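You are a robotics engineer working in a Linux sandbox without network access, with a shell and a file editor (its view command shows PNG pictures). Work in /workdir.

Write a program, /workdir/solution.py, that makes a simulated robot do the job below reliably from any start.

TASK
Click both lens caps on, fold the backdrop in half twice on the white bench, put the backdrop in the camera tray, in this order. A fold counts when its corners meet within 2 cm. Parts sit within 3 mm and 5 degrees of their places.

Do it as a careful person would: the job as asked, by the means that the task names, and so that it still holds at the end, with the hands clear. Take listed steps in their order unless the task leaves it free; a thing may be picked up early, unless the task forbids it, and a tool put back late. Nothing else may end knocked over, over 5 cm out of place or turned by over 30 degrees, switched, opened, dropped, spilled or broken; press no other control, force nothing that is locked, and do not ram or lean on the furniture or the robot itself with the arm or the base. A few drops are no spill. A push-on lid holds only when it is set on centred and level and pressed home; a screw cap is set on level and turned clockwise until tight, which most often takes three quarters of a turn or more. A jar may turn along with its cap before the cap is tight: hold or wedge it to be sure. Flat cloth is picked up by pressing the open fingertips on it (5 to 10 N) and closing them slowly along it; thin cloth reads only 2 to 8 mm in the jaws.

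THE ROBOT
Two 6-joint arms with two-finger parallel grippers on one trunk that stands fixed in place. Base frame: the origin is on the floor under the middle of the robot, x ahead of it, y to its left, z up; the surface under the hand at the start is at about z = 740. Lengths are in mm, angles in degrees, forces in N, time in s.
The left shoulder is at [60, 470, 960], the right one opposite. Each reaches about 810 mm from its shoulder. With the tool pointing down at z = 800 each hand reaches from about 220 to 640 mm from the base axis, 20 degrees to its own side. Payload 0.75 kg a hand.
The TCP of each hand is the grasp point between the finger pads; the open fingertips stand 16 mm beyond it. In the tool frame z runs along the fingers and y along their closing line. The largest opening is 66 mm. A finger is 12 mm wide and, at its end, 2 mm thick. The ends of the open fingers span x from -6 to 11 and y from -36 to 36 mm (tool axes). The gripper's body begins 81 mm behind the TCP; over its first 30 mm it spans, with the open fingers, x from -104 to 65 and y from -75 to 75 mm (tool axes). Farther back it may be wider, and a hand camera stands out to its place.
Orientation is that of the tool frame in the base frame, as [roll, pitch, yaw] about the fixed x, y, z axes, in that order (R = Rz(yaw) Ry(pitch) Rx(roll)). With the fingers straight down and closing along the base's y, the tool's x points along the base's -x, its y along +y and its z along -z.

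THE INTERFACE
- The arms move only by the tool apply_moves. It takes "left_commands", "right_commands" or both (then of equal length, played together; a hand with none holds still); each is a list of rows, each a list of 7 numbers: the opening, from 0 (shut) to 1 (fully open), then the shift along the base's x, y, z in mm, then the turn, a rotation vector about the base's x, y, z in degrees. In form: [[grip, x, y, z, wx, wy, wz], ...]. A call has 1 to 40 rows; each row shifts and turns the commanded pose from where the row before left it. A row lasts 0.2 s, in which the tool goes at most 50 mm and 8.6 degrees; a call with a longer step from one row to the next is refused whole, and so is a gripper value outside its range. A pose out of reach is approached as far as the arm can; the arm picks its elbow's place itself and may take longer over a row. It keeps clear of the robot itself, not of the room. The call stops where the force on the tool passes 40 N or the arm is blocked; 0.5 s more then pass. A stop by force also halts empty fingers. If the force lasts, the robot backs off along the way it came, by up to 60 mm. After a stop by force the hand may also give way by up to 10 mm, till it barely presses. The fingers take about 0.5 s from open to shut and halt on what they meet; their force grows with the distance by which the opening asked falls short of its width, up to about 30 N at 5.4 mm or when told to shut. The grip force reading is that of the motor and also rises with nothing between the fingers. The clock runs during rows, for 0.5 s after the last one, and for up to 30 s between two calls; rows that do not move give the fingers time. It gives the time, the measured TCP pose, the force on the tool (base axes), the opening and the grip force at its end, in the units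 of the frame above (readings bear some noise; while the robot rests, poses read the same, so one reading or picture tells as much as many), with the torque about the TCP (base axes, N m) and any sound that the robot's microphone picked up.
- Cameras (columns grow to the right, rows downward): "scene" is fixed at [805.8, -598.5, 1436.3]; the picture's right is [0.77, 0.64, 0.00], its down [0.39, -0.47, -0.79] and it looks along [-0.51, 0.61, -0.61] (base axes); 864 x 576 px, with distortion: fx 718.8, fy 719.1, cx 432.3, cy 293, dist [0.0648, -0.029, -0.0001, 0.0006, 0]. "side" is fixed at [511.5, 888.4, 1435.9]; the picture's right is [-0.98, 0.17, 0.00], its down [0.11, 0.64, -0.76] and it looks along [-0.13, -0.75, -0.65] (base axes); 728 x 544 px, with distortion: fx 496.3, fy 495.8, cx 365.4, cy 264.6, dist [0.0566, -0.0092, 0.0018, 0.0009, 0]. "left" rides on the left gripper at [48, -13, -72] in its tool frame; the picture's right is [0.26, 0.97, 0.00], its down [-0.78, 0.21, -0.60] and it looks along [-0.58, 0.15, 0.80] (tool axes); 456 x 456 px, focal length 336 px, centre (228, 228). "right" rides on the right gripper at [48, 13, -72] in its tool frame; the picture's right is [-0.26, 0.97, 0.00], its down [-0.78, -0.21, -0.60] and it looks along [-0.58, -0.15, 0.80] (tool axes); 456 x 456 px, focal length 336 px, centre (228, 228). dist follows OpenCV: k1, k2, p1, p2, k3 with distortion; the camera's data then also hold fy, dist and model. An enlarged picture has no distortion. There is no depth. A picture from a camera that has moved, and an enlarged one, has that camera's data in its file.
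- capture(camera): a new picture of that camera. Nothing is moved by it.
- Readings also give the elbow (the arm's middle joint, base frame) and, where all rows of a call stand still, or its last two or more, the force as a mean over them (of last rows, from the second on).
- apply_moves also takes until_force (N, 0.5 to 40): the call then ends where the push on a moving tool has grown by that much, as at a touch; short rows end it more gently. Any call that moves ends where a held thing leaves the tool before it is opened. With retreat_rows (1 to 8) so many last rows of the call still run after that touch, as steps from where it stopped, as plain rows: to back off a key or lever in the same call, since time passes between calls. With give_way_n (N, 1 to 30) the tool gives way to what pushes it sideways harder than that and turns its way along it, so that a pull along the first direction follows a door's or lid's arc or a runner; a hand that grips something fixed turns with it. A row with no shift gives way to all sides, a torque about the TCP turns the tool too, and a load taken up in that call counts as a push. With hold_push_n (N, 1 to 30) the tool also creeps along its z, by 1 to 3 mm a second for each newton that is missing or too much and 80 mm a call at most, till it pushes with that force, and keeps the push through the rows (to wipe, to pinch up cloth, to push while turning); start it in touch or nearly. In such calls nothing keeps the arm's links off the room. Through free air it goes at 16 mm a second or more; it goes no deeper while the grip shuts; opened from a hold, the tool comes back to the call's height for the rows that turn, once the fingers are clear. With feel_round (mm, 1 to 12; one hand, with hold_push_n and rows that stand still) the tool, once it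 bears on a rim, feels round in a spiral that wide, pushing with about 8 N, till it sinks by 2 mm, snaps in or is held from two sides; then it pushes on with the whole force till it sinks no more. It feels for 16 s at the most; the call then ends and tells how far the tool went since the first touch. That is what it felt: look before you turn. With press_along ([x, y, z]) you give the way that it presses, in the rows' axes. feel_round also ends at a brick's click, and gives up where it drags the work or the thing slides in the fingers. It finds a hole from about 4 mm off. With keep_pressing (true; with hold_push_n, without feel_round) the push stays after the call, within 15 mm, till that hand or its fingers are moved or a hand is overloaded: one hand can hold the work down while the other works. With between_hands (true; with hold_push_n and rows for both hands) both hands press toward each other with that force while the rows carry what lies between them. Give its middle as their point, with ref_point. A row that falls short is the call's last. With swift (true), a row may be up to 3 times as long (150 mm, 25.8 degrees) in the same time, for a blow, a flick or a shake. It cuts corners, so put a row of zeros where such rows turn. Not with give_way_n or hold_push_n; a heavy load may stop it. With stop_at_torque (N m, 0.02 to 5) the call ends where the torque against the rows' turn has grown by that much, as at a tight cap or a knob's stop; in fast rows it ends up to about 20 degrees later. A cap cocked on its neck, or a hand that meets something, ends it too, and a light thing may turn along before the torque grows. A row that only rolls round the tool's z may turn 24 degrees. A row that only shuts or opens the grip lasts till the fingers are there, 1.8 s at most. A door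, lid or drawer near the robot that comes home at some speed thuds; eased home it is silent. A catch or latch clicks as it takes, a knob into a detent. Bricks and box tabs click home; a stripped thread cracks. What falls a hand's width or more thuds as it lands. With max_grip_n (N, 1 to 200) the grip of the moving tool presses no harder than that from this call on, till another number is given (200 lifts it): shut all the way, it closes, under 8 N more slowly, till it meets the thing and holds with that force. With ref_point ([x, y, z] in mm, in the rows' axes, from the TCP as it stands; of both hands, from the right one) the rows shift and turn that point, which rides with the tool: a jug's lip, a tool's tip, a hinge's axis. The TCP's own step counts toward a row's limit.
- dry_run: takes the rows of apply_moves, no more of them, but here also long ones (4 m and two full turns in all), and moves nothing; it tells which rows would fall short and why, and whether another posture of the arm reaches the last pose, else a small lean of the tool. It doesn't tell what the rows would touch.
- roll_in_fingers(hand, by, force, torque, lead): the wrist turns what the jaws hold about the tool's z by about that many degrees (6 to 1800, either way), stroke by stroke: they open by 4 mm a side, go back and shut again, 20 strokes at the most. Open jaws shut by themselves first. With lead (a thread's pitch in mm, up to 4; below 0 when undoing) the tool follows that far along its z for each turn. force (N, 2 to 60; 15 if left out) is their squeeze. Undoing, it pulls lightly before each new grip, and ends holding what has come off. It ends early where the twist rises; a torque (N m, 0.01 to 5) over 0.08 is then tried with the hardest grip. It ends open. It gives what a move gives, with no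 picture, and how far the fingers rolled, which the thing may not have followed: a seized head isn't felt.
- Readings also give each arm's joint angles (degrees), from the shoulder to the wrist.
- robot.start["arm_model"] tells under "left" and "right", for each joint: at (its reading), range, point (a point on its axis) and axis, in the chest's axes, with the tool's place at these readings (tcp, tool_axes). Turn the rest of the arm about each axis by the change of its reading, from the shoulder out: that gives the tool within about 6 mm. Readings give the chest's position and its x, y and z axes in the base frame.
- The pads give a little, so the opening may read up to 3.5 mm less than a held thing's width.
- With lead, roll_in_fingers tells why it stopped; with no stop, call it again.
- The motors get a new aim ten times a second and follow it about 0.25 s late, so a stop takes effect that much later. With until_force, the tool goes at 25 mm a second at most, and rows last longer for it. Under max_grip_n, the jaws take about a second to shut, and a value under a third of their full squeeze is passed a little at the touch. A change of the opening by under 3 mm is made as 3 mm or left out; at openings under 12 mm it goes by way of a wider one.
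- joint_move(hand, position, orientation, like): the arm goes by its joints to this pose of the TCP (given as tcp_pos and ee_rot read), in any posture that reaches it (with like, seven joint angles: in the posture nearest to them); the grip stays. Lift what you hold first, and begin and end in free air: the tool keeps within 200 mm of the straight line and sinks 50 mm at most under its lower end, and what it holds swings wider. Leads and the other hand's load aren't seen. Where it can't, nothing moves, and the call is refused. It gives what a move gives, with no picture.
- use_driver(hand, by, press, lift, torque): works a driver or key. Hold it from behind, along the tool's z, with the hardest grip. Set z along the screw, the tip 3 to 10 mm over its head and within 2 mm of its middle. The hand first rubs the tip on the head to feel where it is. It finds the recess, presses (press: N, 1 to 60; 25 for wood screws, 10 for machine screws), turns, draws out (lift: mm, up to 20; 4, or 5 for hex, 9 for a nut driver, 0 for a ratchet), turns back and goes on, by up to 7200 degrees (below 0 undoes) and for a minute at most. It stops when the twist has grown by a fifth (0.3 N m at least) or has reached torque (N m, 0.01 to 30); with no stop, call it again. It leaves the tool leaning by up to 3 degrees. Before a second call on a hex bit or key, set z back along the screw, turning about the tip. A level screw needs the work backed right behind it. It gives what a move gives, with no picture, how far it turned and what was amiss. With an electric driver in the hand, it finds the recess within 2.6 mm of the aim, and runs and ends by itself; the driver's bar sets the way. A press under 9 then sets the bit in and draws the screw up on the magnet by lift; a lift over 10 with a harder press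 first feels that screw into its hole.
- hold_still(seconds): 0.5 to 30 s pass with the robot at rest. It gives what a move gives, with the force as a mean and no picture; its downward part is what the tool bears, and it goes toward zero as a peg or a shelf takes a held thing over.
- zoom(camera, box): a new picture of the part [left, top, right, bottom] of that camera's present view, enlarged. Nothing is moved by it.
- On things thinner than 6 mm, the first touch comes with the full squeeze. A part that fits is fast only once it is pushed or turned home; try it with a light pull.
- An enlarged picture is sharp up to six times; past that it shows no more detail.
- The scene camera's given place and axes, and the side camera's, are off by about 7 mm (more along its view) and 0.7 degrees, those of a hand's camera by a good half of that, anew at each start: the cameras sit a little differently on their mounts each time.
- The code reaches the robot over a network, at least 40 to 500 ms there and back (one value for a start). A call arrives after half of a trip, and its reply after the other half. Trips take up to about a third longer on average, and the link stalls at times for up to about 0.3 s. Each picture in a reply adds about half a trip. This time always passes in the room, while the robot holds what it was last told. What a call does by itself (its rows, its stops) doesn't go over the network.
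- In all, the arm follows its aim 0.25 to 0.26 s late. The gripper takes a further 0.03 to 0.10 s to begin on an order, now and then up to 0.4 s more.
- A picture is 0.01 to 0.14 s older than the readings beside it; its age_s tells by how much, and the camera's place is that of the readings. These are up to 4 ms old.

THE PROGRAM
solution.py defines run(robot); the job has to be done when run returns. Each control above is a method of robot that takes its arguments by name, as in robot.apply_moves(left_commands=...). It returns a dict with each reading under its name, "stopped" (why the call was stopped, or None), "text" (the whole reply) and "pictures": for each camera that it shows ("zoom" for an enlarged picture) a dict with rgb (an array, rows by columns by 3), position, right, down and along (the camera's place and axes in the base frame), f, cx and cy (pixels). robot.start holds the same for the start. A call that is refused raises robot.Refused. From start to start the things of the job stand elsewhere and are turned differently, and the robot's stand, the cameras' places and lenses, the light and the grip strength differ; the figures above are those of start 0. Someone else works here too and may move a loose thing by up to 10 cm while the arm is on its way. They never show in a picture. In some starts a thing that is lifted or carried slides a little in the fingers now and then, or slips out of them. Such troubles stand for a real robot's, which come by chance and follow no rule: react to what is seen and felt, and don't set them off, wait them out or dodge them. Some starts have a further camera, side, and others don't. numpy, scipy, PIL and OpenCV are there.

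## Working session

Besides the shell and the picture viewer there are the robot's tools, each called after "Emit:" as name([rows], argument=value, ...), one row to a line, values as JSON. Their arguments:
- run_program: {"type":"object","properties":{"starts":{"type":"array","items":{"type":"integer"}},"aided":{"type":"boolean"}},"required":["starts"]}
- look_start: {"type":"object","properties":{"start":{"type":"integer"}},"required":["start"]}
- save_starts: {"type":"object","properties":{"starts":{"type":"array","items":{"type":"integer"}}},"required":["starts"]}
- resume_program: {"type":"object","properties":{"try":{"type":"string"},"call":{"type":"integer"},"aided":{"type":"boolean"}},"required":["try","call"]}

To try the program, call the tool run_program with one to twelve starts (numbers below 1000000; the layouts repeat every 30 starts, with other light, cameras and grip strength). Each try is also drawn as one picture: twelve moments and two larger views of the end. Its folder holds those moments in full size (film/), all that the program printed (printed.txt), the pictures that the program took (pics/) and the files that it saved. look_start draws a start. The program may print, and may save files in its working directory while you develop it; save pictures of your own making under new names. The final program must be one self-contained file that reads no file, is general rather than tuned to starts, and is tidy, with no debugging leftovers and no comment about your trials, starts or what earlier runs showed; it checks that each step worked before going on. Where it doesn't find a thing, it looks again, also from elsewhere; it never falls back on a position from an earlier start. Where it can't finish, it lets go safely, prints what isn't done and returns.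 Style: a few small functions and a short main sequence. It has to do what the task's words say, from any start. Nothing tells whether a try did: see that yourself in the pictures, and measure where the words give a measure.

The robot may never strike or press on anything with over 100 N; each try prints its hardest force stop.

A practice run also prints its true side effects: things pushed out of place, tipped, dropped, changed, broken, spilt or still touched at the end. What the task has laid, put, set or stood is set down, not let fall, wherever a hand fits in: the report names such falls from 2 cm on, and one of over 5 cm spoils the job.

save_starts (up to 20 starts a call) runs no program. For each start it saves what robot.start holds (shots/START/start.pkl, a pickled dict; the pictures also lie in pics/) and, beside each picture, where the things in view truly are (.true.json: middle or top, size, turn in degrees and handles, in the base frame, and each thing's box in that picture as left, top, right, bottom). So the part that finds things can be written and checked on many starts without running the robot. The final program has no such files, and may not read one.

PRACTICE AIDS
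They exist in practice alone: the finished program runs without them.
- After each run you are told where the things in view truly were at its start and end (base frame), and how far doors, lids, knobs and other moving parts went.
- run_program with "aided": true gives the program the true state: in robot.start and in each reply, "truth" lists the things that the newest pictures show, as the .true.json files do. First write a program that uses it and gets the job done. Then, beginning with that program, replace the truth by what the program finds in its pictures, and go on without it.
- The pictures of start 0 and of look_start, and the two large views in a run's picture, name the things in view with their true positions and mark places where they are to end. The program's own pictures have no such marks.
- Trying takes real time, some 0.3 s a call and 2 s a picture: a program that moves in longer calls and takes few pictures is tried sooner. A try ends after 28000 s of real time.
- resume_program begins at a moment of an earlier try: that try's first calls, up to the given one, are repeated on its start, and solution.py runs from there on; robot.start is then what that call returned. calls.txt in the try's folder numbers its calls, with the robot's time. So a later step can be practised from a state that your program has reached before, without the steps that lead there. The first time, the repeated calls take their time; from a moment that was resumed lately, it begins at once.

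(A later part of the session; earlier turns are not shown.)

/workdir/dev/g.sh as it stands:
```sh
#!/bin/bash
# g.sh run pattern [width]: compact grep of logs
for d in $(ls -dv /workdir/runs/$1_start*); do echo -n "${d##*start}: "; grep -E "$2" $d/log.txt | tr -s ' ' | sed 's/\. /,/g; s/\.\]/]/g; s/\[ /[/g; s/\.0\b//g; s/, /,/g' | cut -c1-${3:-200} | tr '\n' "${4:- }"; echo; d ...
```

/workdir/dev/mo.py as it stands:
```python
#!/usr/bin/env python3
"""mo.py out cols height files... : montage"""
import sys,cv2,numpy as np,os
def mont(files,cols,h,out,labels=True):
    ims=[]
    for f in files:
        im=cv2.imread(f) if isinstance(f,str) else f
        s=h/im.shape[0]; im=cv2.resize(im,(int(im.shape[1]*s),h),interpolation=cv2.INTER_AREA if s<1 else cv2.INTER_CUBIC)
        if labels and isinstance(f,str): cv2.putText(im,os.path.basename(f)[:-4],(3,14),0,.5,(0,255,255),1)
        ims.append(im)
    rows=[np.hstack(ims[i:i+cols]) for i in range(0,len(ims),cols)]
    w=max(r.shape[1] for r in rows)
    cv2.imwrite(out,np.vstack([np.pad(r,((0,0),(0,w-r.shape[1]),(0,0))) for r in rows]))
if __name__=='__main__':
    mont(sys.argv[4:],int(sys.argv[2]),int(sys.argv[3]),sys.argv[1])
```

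```bash
cd /workdir; sed -n 1,80p dev/fold.py; cat dev/caps.py; cat dev/ik.py
```

```text
from caps import *
from dbg import log, show, save, snap, cloth, check

WIDTH, DEPTH = 400.0, 338.0     # the backdrop laid out flat
PINCH = 48.0                    # opening from which cloth is pinched
V = dict(x0=410, deep=55, d=40, end=575, g=50, high=0, az=-90, speed=60, dy=0, bite=30,
         page=[(.07,0,80,30,72),(.2,10,125,55,86),(.4,25,140,80,95),(.6,35,135,100,95),(.78,42,100,125,78),(.92,16,50,155,62),(1,0,28,160,55)])


def rep(rig, tag):
    T = cloth(rig)
    if T is None: return
    log('REP', tag, max(norm(a - b) for a in T for b in T).round(), T.mean(0).round(), (T - T.mean(0))[:, :2].round().astype(int).tolist())


def pair(rig, tag):
    T = cloth(rig)
    if T is not None: log('PAIR', tag, T[0] - T[3], T[1] - T[2], [rig.arms[h].width for h in HANDS])


def find_edge(view, guess, out, half=30):
    """The cloth's edge near a guess: its point level with the guess, and its outward direction."""
    along, covered = np.cross(UP, out), hidden(view)
    points = np.concatenate([view.onto(c[~covered[c[:, 1], c[:, 0]]], guess[2]) for c in contours(green(view))]
                            + [np.zeros((0, 3))]) - guess
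    points = points[(abs(points @ along) < half) & (abs(points @ out) < 30)]
    if len(points) < 15:
        return None
    slope, offset = np.polyfit(points @ along, points @ out, 1)
    return Corner(guess + offset * out, unit(out - slope * along))


def survey(rig, tag=''):
    """The cloth's outline, seen from above by both hands and by the scene camera."""
    rig.move({h: Pose(np.array([350, SIGN[h] * 170 + 20, BENCH + 250]), down(0, -10)) for h in HANDS}, 200, OPENING)
    views = [rig.view(camera) for camera in HANDS + ("scene",)]
    outline = cloth_outline(views)
    for v in views: save(f'sv_{tag}_{v.camera}', v, [c.p for c in outer_corners(outline)])
    log('survey', area(outline), [c.p for c in outer_corners(outline)]); cloth(rig)
    return outline


def holds_cloth(rig, hand):
    return rig.arms[hand].width > 1.0 and rig.arms[hand].opening == 0


def shut(rig, hands):
    if not rig.grip(hands, 0, rows=6):
        rig.grip(hands, 0, rows=4)


def touch(rig, goals, opening, depth):
    """Set the open fingertips down at the goals, softly, and lean on them by depth."""
    rig.move({h: Pose(g.p + 25 * UP, g.R) for h, g in goals.items()}, 80, opening)
    for height, speed in ((18, 30), (9, 30), (-depth, 18)):
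        rig.move({h: Pose(g.p + height * UP, g.R) for h, g in goals.items()}, speed, onward=True)


def pinch_edges(rig, edges, inset):
    """Pinch up the cloth just inside a point of its edge with each hand, closing along that edge."""
    edges = dict(edges)
    for attempt in range(3):
        grips = lambda: {h: Pose(e.p - (inset + 2 * attempt) * e.out, down(bearing(-e.out))) for h, e in edges.items()}
        rig.move({h: Pose(g.p + 70 * UP, g.R) for h, g in grips().items()}, opening=OPENING)
        for hand, edge in edges.items():
            seen = find_edge(rig.view(hand), *edge); log('  edge', hand, edge.p, seen and seen.p - edge.p)
            edges[hand] = Corner((seen or edge).p, edge.out)
        touch(rig, grips(), PINCH, 6 + 2 * attempt); show(rig, 'press', list(edges))
        shut(rig, list(edges)); show(rig, 'shut', list(edges))
        rise(rig, list(edges), BENCH + 40, speed=60); show(rig, 'lifted', list(edges))
        edges = {h: e for h, e in edges.items() if not holds_cloth(rig, h)}
        if not edges:
            return
        log('RETRY pinch')
    raise Trouble("the backdrop could not be pinched up")


def near_corners(rig, outline):
    """The cloth's two corners on the robot's side, each seen from close by the hand on its side."""
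    corners = dict(zip(HANDS, outer_corners(outline)))
from core import *
from dbg import log, show, save

CAP_RADIUS, CAP_HEIGHT = 20.3, 15.0
GLASS_RADIUS, GLASS = 13.5, BENCH + 86.0


def red(view):
    r, g, b = np.moveaxis(view.rgb, 2, 0)
    return (r - np.maximum(g, b)) / (r + 0.05) > 0.17


def blue(view):
    r, g, b = np.moveaxis(view.rgb, 2, 0)
    return (b - r) / (b + 0.08) > 0.24


def fit_round(view, pixels, radius, height, top, play):
    """The middle of the top of an upright round thing with this outline; its top lies about play off top."""
    if len(pixels) < 15:
        return None
    pixels = pixels[::len(pixels) // 100 + 1]
    guess = view.onto(pixels, top).mean(axis=0)
    grain = 0.3 + norm(guess - view.origin) / view.f

    def misfit(x):
        a, b = (view.onto(pixels, z)[:, :2] - x[:2] for z in (x[2], x[2] - height))
        share = np.clip(np.sum(a * (a - b), axis=1) / norm(a - b) ** 2, 0, 1)
        gaps = (norm(a + share[:, None] * (b - a)) - x[3]) / grain
        return np.r_[gaps / (1 + gaps ** 2) ** 0.25, (x[2] - top) / play, (x[3] - radius) / grain * 2]

    fit = least_squares(misfit, np.r_[guess, radius], max_nfev=30)
    good = view.onto(pixels, fit.x[2])[abs(fit.fun[:-2]) < 1]
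    fits = len(good) > 0.7 * len(pixels) and area(good) > radius ** 2 and norm(fit.fun[-2:]) < 4
    return fit.x[:3] if fits and in_reach(fit.x) else None


def find_caps(view, top=BENCH + CAP_HEIGHT, play=2.0):
    clear = ~ndimage.binary_dilation((view.rgb[..., 0] < 0.4) & ~red(view), iterations=3, border_value=1)
    found = [fit_round(view, c[clear[c[:, 1], c[:, 0]]], CAP_RADIUS, CAP_HEIGHT, top, play) for c in contours(red(view))]
    return [p for p in found if p is not None]


def find_lenses(view, play=2.0):
    found = [fit_round(view, c, GLASS_RADIUS, 0.1, GLASS, play) for c in contours(blue(view))]
    return [p for p in found if p is not None]


def nearest(points, guess, within):
    return min((p for p in points if norm((p - guess)[:2]) < within), key=lambda p: norm(p - guess), default=None)


def cap_yaw(cap, low, tall):
    """The hand's yaw that keeps fingers and camera farthest from the low and the tall things round a cap."""
    def room(yaw):
        ahead, aside = heading(yaw)[:2], heading(yaw + 90)[:2]
        tips = cap[:2] + np.outer([-36, -25, 25, 36], aside)
        bulk = cap[:2] + np.r_[np.outer([-65, -35, 35, 65], aside), np.outer([-45, -80], ahead)]
        gaps = [norm(p[:2] - tips).min() - 6 for p in low] + [norm(p[:2] - bulk).min() - 45 for p in tall]
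        return min(gaps + [25]) - 0.05 * abs(yaw)
    return max(range(-90, 91, 10), key=room)


def close_up(rig, hand, point, radius):
    return rig.view(hand, rig.box(rig.view(hand), point, radius))


def lower(rig, goals, heights, speed=30.0):
    """Come down over the goals in stages: joints that keep their direction keep their lag, so it can be taken up."""
    for stage, height in enumerate(heights):
        rig.move({hand: Pose(g.p + height * UP, g.R) for hand, g in goals.items()}, speed, onward=stage > 0)
        log('      lower', height, *[rig.pose(h).p - g.p for h, g in goals.items()])


def rise(rig, hands, z, speed=100.0):
    rig.move({h: Pose(at(rig.pose(h).p, max(z, rig.pose(h).p[2])), rig.pose(h).R) for h in hands}, speed)


def search(rig, find, count):
    """Look over the bench with the hand cameras, from one place after another, till so many things are found."""
    found = []
    for x, y, yaw in ((330, 250, 0), (330, 130, 0), (430, 300, 0), (380, 170, 50), (400, 350, -50)):
        rig.move({h: Pose(np.array([x, SIGN[h] * y, BENCH + 240]), down(SIGN[h] * yaw, -10)) for h in HANDS},
                 speed=200, opening=OPENING)
        for hand in HANDS[::-1]:
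            found += [p for p in find(rig.view(hand)) if nearest(found, p, 30) is None]
            if len(found) >= count:
                return found
    return found


def locate_lenses(rig):
    """The hand that is to cap the lenses, and their places as that hand sees them, the nearer one first."""
    lenses = sorted(search(rig, find_lenses, 2), key=lambda p: p[0])
    if len(lenses) != 2:
        raise Trouble("the two lenses were not found")
    hand = min(HANDS, key=lambda h: norm(rig.arms[h].shoulder - lenses[0]))
    for i, lens in enumerate(lenses):
        rig.move({hand: Pose(lens + 35 * UP, down())})
        seen = nearest(find_lenses(close_up(rig, hand, lens, 35)), lens, 20)
        lenses[i] = lens if seen is None else seen
    return hand, lenses


def pick_cap(rig, hand, lenses):
    """Take a loose cap from the bench; where it stood, or None if the hand came up empty."""
    def loose(view):
        return [p for p in find_caps(view) if nearest(lenses, p, 450) is not None]

    caps = search(rig, loose, 1)
    if not caps:
        raise Trouble("no loose lens cap was found")
    cap = min(caps, key=lambda p: norm(p - lenses[0]))
    rig.move({hand: Pose(cap + [-10, 0, 150], down())})
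    view = rig.view(hand)
    others = [view.onto(c[::4], BENCH + 8) for c in contours(green(view) | red(view))]
    cap = nearest(loose(view), cap, 120)
    if cap is None:
        return None
    R = down(cap_yaw(cap, [p for points in others for p in points if norm(p - cap) > 35], lenses))
    rig.move({hand: [Pose(at(cap, GLASS + 40), R), Pose(at(cap, BENCH + 35), R)]}, speed=100)
    cap = nearest(find_caps(close_up(rig, hand, cap, 40)), cap, 15)
    if cap is not None:
        lower(rig, {hand: Pose(at(cap, BENCH + 3), R)}, (20, 12, 0), speed=20)
        rig.grip([hand], 0, rows=4); show(rig, 'grip', [hand])
    rise(rig, [hand], GLASS + 50)
    return Pose(at(cap, BENCH + 3), R) if cap is not None and holds_cap(rig, hand) else None


def holds_cap(rig, hand):
    return abs(rig.arms[hand].width - 2 * CAP_RADIUS) < 4


def press_cap(rig, hand, lens):
    """Set the held cap on a lens and press it home; true if it clicked."""
    for _ in range(3):
        rig.move({hand: Pose(lens + 50 * UP, down())}, speed=100)
        lower(rig, {hand: Pose(lens, down())}, (32,))
        tips = rig.pose(hand).p
        top = nearest(find_caps(close_up(rig, hand, tips + 10 * UP, 35), tips[2] + 10, 5.0), tips, 15)
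        log('   held', None if top is None else top - tips)
        if top is None or not holds_cap(rig, hand):
            return False
        goal = Pose(lens + CAP_HEIGHT * UP - (top - tips), down())
        for height in (17, 9, 2):
            rig.move({hand: Pose(goal.p + height * UP, goal.R)}, 30, onward=True); log('      lower', height, rig.pose(hand).p - goal.p)
        if norm((rig.pose(hand).p - goal.p)[:2]) < 2:
            break
    rig.play({hand: [np.zeros(7)] * 8}, hold_push_n=20, feel_round=5)
    log('   feel', rig.pose(hand).p - goal.p, [l for l in rig.reply['text'].split('\n') if 'heard' in l or 'went' in l])
    return "snap" in rig.reply["text"]


def cap_lenses(rig):
    hand, lenses = locate_lenses(rig)
    for lens in lenses:
        for _ in range(4):
            place = pick_cap(rig, hand, lenses)
            clicked = place is not None and press_cap(rig, hand, lens)
            if not clicked and holds_cap(rig, hand):
                rise(rig, [hand], GLASS + 50)
                rig.move({hand: [Pose(at(place.p, GLASS + 45), place.R), Pose(place.p + 20 * UP, place.R)]}, speed=100)
                lower(rig, {hand: place}, (10, -2), speed=20)
            rig.grip([hand], 56, rows=2)
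            rise(rig, [hand], GLASS + 50, speed=60)
            if clicked and nearest(find_caps(close_up(rig, hand, lens, 40), GLASS + 2, 4.0), lens, 4) is not None:
                break
            log('   RETRY cap')
        else:
            raise Trouble("a lens cap would not click on")
from core import *
def joints(hand,P):
    S=np.array([60,470*SIGN[hand],960.]); W=P.p-216*P.R[:,2]-P.R[:,0]*3; d=W-S; r=norm(d[:2]); D=norm(d); a,b=305.6,300
    if D>=a+b: return D,np.nan,np.nan,np.nan,np.nan
    az=bearing(d); el=np.degrees(np.arctan2(d[2],r)); fa=el-np.degrees(np.arccos((b*b+D*D-a*a)/(2*b*D))); ua=el+np.degrees(np.arccos((a*a+D*D-b*b)/(2*a*D)))
    F=rot(az*UP)@rot([0,-fa,0]); z=F.T@P.R[:,2]
    pitch=np.degrees(np.arccos(z[0])); roll=np.degrees(np.arctan2(z[1],-z[2]))
    G=F@rot([roll,0,0])@rot([0,pitch,0]); x=G.T@P.R[:,0]
    return D,90-ua,roll,pitch,np.degrees(np.arctan2(x[1],-x[2]))
class Fake:
    leaned=Rig.leaned
    def __init__(s):
        s.arms={h:type('A',(),dict(shoulder=np.array([60,470*SIGN[h],960.])))for h in HANDS}
def path(name,ways):
    for h in ways[0]:
        J=[]
        for a,b in zip(ways,ways[1:]):
            a,b=a[h],b[h]; w=rotvec(b.R@a.R.T)
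            J+=[joints(h,Pose(a.p+(b.p-a.p)*k,rot(w*k)@a.R)) for k in np.linspace(0,1,12)]
        J=np.array(J); print(f'{name:8s}{h:6s}',*[f'{n} {np.nanmin(c):.0f}..{np.nanmax(c):.0f}' for n,c in zip(('dist','j2','roll','pitch','j6'),J.T)])
if __name__=='__main__':
    rig=Fake(); print(np.round(joints('left',Pose(np.array([324,136,995.]),down()))))
    def L(xl,xr,z,tl,tr,yc=58,w=190):
        turn=-np.degrees(np.arcsin((xl-xr)/2/w)); R=rot(turn*UP); c=np.array([(xl+xr)/2,yc,740+z])
        return {h:rig.leaned(h,c+R@[0,SIGN[h]*w,0],R@rot([0,-t,0])@down(-90*SIGN[h])) for h,t in zip(HANDS,(tl,tr))}
    path('018',[L(400,400,190,0,0),L(570,570,185,27,15),L(480,480,120,55,30),L(400,400,45,55,30),L(370,370,35,55,30),L(310,310,15,0,0)])
    path('new',[L(420,420,190,0,0),L(660,650,170,40,25),L(600,590,135,50,30),L(490,480,45,55,30),L(460,440,35,55,30),L(445,400,25,10,10),L(440,305,15,0,0)])
    def Q(x,y,z,yaw=-90,w=70,leans=(27,-5)):
        return {h:rig.leaned(h,np.array([x,y,BENCH+z])-SIGN[h]*w*heading(yaw),down(yaw,lean)) for h,lean in zip(HANDS,leans)}
    path('lift',[Q(378,-135,0,-21),Q(380,-125,80,-21),Q(410,-30,380,-21),Q(380,30,380,-55),Q(300,45,375)])
    path('lay',[Q(300,45,375),Q(330,45,310),Q(530,45,150),Q(500,45,135),Q(410,45,70),Q(340,45,30)])
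```

```bash
cd /workdir; dev/g.sh 035 '^REP (way|step0|pulled|folded|shut|end)' 70 | sed 's/REP //g'; cat shots/2/pics/*scene*.true.json | head -c 2500
```

```text
2: way 38 [[21,8],[0,1],[0,-1],[32,18]] step0 26 [[-8,-23],[0,2],[0,-2],[1,-14]] folded 26 [[-9,-23],[0,2],[0,-2],[0,-14]] shut 27 [[-7,-24],[0,3],[0,-3],[1,-13]] end 24 [[-1,-16],[2,4],[-2,-4],[-3,-14]] 
4: way 32 [[21,2],[0,3],[0,-3],[31,6]] step0 12 [[2,-6],[0,2],[0,-2],[11,-3]] pulled 19 [[-11,-13],[0,2],[0,-2],[-6,-11]] folded 21 [[-13,-14],[1,2],[-1,-2],[-9,-12]] shut 21 [[-9,-16],[0,3],[0,-3],[-6,-14]] end 23 [[-12,-13],[3,4],[-3,-4],[-11,-13]] 
7: way 38 [[24,11],[1,3],[-1,-3],[31,17]] step0 15 [[6,-1],[0,3],[0,-3],[13,5]] folded 15 [[6,-1],[1,3],[-1,-3],[13,4]] shut 17 [[8,0],[0,3],[0,-3],[13,7]] end 18 [[16,0],[3,4],[-3,-4],[14,3]] 
10: way 42 [[27,13],[0,2],[0,-2],[37,16]] step0 18 [[7,0],[0,2],[0,-2],[17,3]] folded 17 [[6,1],[0,2],[0,-2],[16,4]] shut 17 [[7,3],[0,2],[0,-2],[15,6]] end 22 [[12,-1],[4,4],[-4,-4],[16,0]] 
13: way 35 [[19,7],[1,4],[-1,-4],[29,15]] step0 31 [[-14,-23],[1,4],[-1,-4],[-3,-18]] pulled 27 [[-12,-21],[2,3],[-2,-3],[-9,-17]] folded 29 [[-13,-22],[2,3],[-2,-3],[-10,-15]] shut 30 [[-5,-26],[0,4],[0,-4],[-5,-20]] end 248 [[-191,-156],[-2,2],[2,-2],[-180,-156]] 
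17: way 46 [[28,10],[1,3],[-1,-3],[39,20]] step0 19 [[7,-9],[1,3],[-1,-3],[18,-1]] pulled 44 [[-27,-30],[1,4],[-1,-4],[-16,-23]] folded 43 [[-27,-29],[1,3],[-1,-3],[-15,-24]] shut 44 [[-15,-38],[0,4],[0,-4],[-5,-27]] end 246 [[-181,-166],[-2,2],[2,-2],[-155,-142]] 
18: way 40 [[22,5],[1,3],[-1,-3],[34,17]] step0 19 [[-2,-15],[1,3],[-1,-3],[10,-4]] pulled 34 [[-18,-26],[1,3],[-1,-3],[-10,-14]] folded 35 [[-20,-26],[1,3],[-1,-3],[-11,-14]] shut 36 [[-11,-31],[0,3],[0,-3],[-7,-17]] end 86 [[-42,-50],[16,13],[-16,-13],[-32,-34]] 
20: way 37 [[16,-1],[0,2],[0,-2],[35,11]] step0 18 [[4,-6],[0,3],[0,-3],[17,4]] pulled 31 [[-24,-16],[0,3],[0,-3],[-10,-7]] folded 31 [[-24,-16],[0,3],[0,-3],[-11,-9]] shut 28 [[-21,-17],[0,3],[0,-3],[-10,-10]] end 43 [[-31,-16],[5,6],[-5,-6],[-18,-12]] 
32: way 35 [[20,7],[0,2],[0,-2],[32,13]] step0 17 [[7,-1],[0,2],[0,-2],[17,3]] pulled 10 [[7,-3],[0,3],[0,-3],[10,0]] folded 10 [[-1,-7],[0,2],[0,-2],[6,-2]] shut 10 [[1,-7],[0,2],[0,-2],[6,-1]] end 24 [[-6,-11],[9,7],[-9,-7],[-2,-7]] 
37: way 34 [[24,-1],[0,2],[0,-2],[30,11]] step0 21 [[-1,-19],[1,2],[-1,-2],[7,-7]] pulled 76 [[-54,-51],[1,3],[-1,-3],[-46,-39]] folded 77 [[-54,-51],[1,3],[-1,-3],[-46,-39]] shut 77 [[-36,-65],[0,3],[0,-3],[-32,-51]] end 79 [[41,-64],[-2,2],[2,-2],[31,-54]] 
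40: way 32 [[20,-3],[1,1],[-1,-1],[30,5]] step0 16 [[5,-7],[1,1],[-1,-1],[15,-1]] pulled 10 [[7,-6],[2,1],[-2,-1],[7,-1]] folded 10 [[4,-8],[1,1],[-1,-1],[5,-3]] shut 10 [[8,-6],[1,1],[-1,-1],[6,-1]] end 17 [[8,-12],[4,3],[-4,-3],[0,-8]] 
43: way 39 [[23,3],[0,2],[0,-2],[35,15]] step0 26 [[-5,-24],[0,1],[0,-1],[4,-12]] pulled 20 [[-4,-19],[0,1],[0,-1],[-2,-12]] folded 23 [[-6,-21],[0,1],[0,-1],[-2,-12]] shut 23 [[-2,-22],[0,2],[0,-2],[1,-13]] end 26 [[-9,-18],[4,3],[-4,-3],[-8,-12]] 
{"time_s": 0.0, "things": [{"name": "lens cap", "centre": [368.0, -241.0, 747.0], "size": [41.0, 41.0, 15.0], "yaw": -97.0, "tilt": 0, "foot_top_z": [740.0, 755.0], "box": [300, 443, 334, 476]}, {"name": "lens cap", "centre": [296.0, -319.0, 747.0], "size": [41.0, 41.0, 15.0], "yaw": -55.0, "tilt": 0, "foot_top_z": [740.0, 755.0], "box": [216, 449, 251, 483]}, {"name": "backdrop", "centre": [495.0, 29.0, 751.0], "corners": [[592.0, 188.0, 741.0], [350.0, 154.0, 741.0], [403.0, -125.0, 741.0], [639.0, -96.0, 741.0]], "top_z": 785.0, "own_corners": [[350.0, 154.0, 741.0], [403.0, -125.0, 741.0], [639.0, -96.0, 741.0], [592.0, 188.0, 741.0]], "lies_open": 0.53, "box": [400, 306, 638, 518]}, {"name": "white bench", "top": [595.0, 470.0, 740.0], "size": [1750.0, 680.0], "yaw": -90.0}, {"name": "backdrop tray", "top": [465.0, 405.0, 744.0], "size": [254.0, 254.0], "yaw": -90.0}, {"name": "camera tray", "centre": [465.0, 405.0, 757.0], "size": [260.0, 260.0, 35.0], "yaw": -90.0, "tilt": 0, "foot_top_z": [740.0, 775.0], "box": [534, 194, 743, 337]}]}
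```

```bash
cd /workdir; dev/g.sh 035 '^FOUR f' 150; dev/g.sh 035 '^SEEN lower|^packet' 190 | head -5; ls runs/035_start7/*.png | head -30
```

```text
2: FOUR f 125538 [328,386,326,398] true [331,384,327,397] 502 519 err [[8,4],[8,1],[7,4],[5,5]] [1,1,1,1] 
4: FOUR f 126085 [330,388,329,398] true [329,389,329,398] 506 520 err [[0,-1],[1,0],[1,2],[1,2]] [1,1,1,1] 
7: FOUR f 124968 [330,384,328,397] true [330,384,327,396] 500 519 err [[-1,2],[1,2],[2,5],[-2,6]] [1,1,1,1] 
10: FOUR f 122713 [326,382,325,395] true [329,383,327,396] 498 520 err [[1,0],[2,1],[1,2],[-1,1]] [1,1,1,1] 
13: FOUR f 127208 [330,389,330,399] true [330,389,328,398] 506 520 err [[7,1],[6,1],[8,1],[6,2]] [1,1,1,1] 
17: FOUR f 127923 [330,389,329,402] true [330,389,329,399] 508 520 err [[-6,0],[-4,0],[-4,2],[-7,5]] [1,1,1,1] 
18: FOUR f 125558 [328,386,328,398] true [330,385,329,398] 503 520 err [[0,1],[0,0],[-1,0],[-1,0]] [1,1,1,1] 
20: FOUR f 124980 [328,386,327,399] true [329,387,327,398] 503 520 err [[7,-5],[3,-4],[3,-6],[6,-6]] [1,1,1,1] 
32: FOUR f 125244 [327,385,328,399] true [329,382,327,397] 499 519 err [[7,5],[7,2],[8,5],[5,7]] [1,1,1,1] 
37: FOUR f 126249 [330,388,329,396] true [329,386,328,394] 501 519 err [[-3,5],[2,3],[3,7],[-2,9]] [1,1,1,1] 
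40: FOUR f 124099 [329,383,327,392] true [331,383,327,392] 497 520 err [[2,3],[3,3],[2,5],[-1,4]] [1,1,1,1] 
43: FOUR f 125598 [327,385,328,393] true [329,385,328,394] 500 519 err [[7,0],[6,0],[6,1],[5,0]] [1,1,1,1] 
2: SEEN lower [554.7 -169.3 742,] guess [561.1 -181.2 742,] [[589,227],[545,-172],[546,-175],[589,221]] packet [array([409.,34.,745]),array([383.,-148.,745]),array([541.,-191.,745]),array([612.,-9.,745])] Corner(p=array([393.8,-104.1,745,]),out=array([-1,,0.1,0,])) -8.13010235415598 
4: SEEN lower [556.1 -162.6 742,] guess [560.9 -184,742,] [[597,234],[554,-164],[555,-167],[599,230]] packet [array([414.,49.,745]),array([359.,-132.,745]),array([509.,-179.,745]),array([592.,6.,745])] Corner(p=array([367.7,-87.6,745,]),out=array([-0.9,0.4,0,])) -16.902317032564046 
7: SEEN lower [552.7 -177.4 742,] guess [559.4 -187.4 742,] [[599,218],[552,-180],[552,-185],[602,211]] packet [array([423.,26.,745]),array([388.,-160.,745]),array([565.,-174.,745]),array([613.,5.,745])] Corner(p=array([396.4,-100.5,745,]),out=array([-1,,0.1,0,])) -10.656848246921296 
10: SEEN lower [547.9 -166.7 742,] guess [560.1 -181.6 742,] [[596,231],[546,-166],[547,-171],[597,226]] packet [array([417.,45.,745]),array([383.,-145.,745]),array([548.,-180.,745]),array([590.,23.,745])] Corner(p=array([394.1,-70.8,745,]),out=array([-1,,0.1,0,])) -10.145544433896337 
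13: SEEN lower [553.6 -167.3 742,] guess [560.5 -182.7 742,] [[591,230],[547,-169],[548,-173],[591,224]] packet [array([420.,44.,745]),array([365.,-145.,745]),array([520.,-193.,745]),array([613.,-30.,745])] Corner(p=array([380.5,-102.7,745,]),out=array([-0.9,0.4,0,])) -16.225275361178205 
runs/035_start7/film.png
runs/035_start7/lower.png
runs/035_start7/packet.png
runs/035_start7/s01_fold_sc.png
runs/035_start7/s02_end_sc.png
runs/035_start7/sv_0_left.png
runs/035_start7/sv_0_right.png
runs/035_start7/sv_0_scene.png
runs/035_start7/sv_1_left.png
runs/035_start7/sv_1_right.png
runs/035_start7/sv_1_scene.png
runs/035_start7/sv_f_left.png
runs/035_start7/sv_f_right.png
runs/035_start7/sv_f_scene.png
runs/035_start7/upper0.png
```

```bash
cd /workdir; grep -n -A4 'def tilted' dev/fold.py; python3 dev/mo.py /tmp/m.png 4 330 runs/035_start7/upper0.png runs/035_start2/upper0.png runs/035_start20/upper0.png runs/035_start7/packet.png runs/035_start7/sv_f_left.png runs/035_start7/s01_fold_sc.png runs/035_start7/s02_end_sc.png runs/035_start10/s02_end_sc.png; tail -30 runs/035_start7/log.txt | cut -c1-170
```

```text
152:def tilted(yaw, tilt):
153-    return rot(yaw * UP) @ rot([0, -tilt, 0]) @ down(-90)
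154-
155-
156-def stow(rig):
SEEN upper0 [ 585.5 -162.8  742. ] guess [ 593.8 -152.   742. ] [[576.0, -174.0], [552.0, -179.0], [550.0, -185.0], [584.0, -169.0]]
STEP -28.0 -18.3
 118.7 step      l p[ 421.4 -139.4  758.1] z[ 42.9 -23.7] lag[  5.8   9.  -16.8] F[  7.5 -12.   -4.6] w2.5
   cloth  [[556,-184,744],[551,-179,741],[550,-185,742],[564,-179,742]] open 0.28 top 775.0 sides [10.  8.  6. 15.] 
REP step0 15.0 [[6, -1], [0, 3], [0, -3], [13, 5]]
   cloth  [[557,-184,744],[552,-179,741],[550,-185,742],[564,-179,742]] open 0.28 top 776.0 sides [ 9.  8.  6. 15.] 
REP folded 15.0 [[6, -1], [1, 3], [-1, -3], [13, 4]]
   cloth fold [[557,-184,744],[552,-179,741],[550,-185,742],[564,-179,742]] open 0.28 top 776.0 sides [ 9.  8.  6. 15.] 
CHECK page 79
packet [array([423.,  26., 745.]), array([ 388., -160.,  745.]), array([ 565., -174.,  745.]), array([613.,   5., 745.])] Corner(p=array([ 396.4, -100.5,  745. ]), out=ar
 143.4 down      l p[385.7 -97.9 759.6] z[ 44.1 -16.8] lag[-0.1  4.9 -7.3] F[-1.6  4.6  4. ] w44.1
 146.2 slid      l p[ 430.9 -116.5  758.8] z[ 44.1 -17.5] lag[0. 0. 0.] F[-5.6 13.5  6.1] w44.0 left hand out of reach, approached as far as the arm can: row 10 (row 10: 
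 153.4 shut      l p[ 432.9 -117.   757.4] z[ 44.1 -17.6] lag[ 1.9 -0.5 -1.5] F[-0.9  1.6  2.4] w3.5
   cloth  [[563,-183,744],[556,-179,741],[554,-185,743],[569,-178,742]] open 0.27 top 777.0 sides [ 8.  9.  7. 17.] 
REP shut 17.0 [[8, 0], [0, 3], [0, -3], [13, 7]]
 156.4 carry     l p[416.1   7.7 757.2] z[ 37.5 -24.6] lag[ -0.7   2.5 -18.6] F[ 4.4 -7.9 -8.3] w3.5
 159.4 carry     l p[416.  128.2 782.4] z[ 22.8 -38.9] lag[ -0.5  -0.1 -11.5] F[ 5.7 -5.  -7.6] w3.5
 161.6 carry     l p[443.9 195.9 811.9] z[  1.2 -44.2] lag[ 0.4 -2.   4.4] F[-7.4  1.7  2.9] w3.5
   cloth  [[405,73,743],[406,85,741],[400,86,743],[409,69,741]] open 0.23 top 825.0 sides [ 6. 12.  6. 19.] 
REP c2 19.0 [[12, 2], [1, 3], [-1, -3], [16, 6]]
 163.6 carry     l p[436.9 266.2 809.9] z[ -7.5 -40.3] lag[-0.4 -2.6  1.8] F[-5.9 -0.5  0.7] w3.6
 165.7 carry     l p[438.5 337.4 807. ] z[ -7.8 -40.1] lag[ 2.  -3.4  5.5] F[-6.3 -1.1  2.5] w3.6
 167.8 carry     l p[437.4 397.4 795.3] z[ -7.8 -40.1] lag[ 0.8 -3.4  5.8] F[-5.8 -1.6  3.1] w3.5
   cloth  [[373,279,769],[379,285,749],[370,290,748],[377,279,765]] open 0.23 top 809.0 sides [ 6. 22. 10. 21.] 
REP c5 24.0 [[8, -2], [3, 4], [-3, -4], [8, 2]]
 169.4 carry     l p[436.9 435.4 786.6] z[ -7.4 -37. ] lag[-0.3 -4.9  6.2] F[-6.8 -2.3  4. ] w3.6
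 170.8 carry     l p[438.  464.2 775.4] z[ -6.6 -33.5] lag[ 0.6 -5.9  6.9] F[-7.4 -3.1  3.6] w3.6
   cloth  [[374,329,746],[378,342,746],[370,347,746],[377,330,745]] open 0.27 top 782.0 sides [ 3. 14.  9. 18.] 
REP end 18.0 [[16, 0], [3, 4], [-3, -4], [14, 3]]
   cloth end [[374,329,746],[378,342,746],[370,347,746],[377,330,745]] open 0.27 top 782.0 sides [ 3. 14.  9. 18.] 
```

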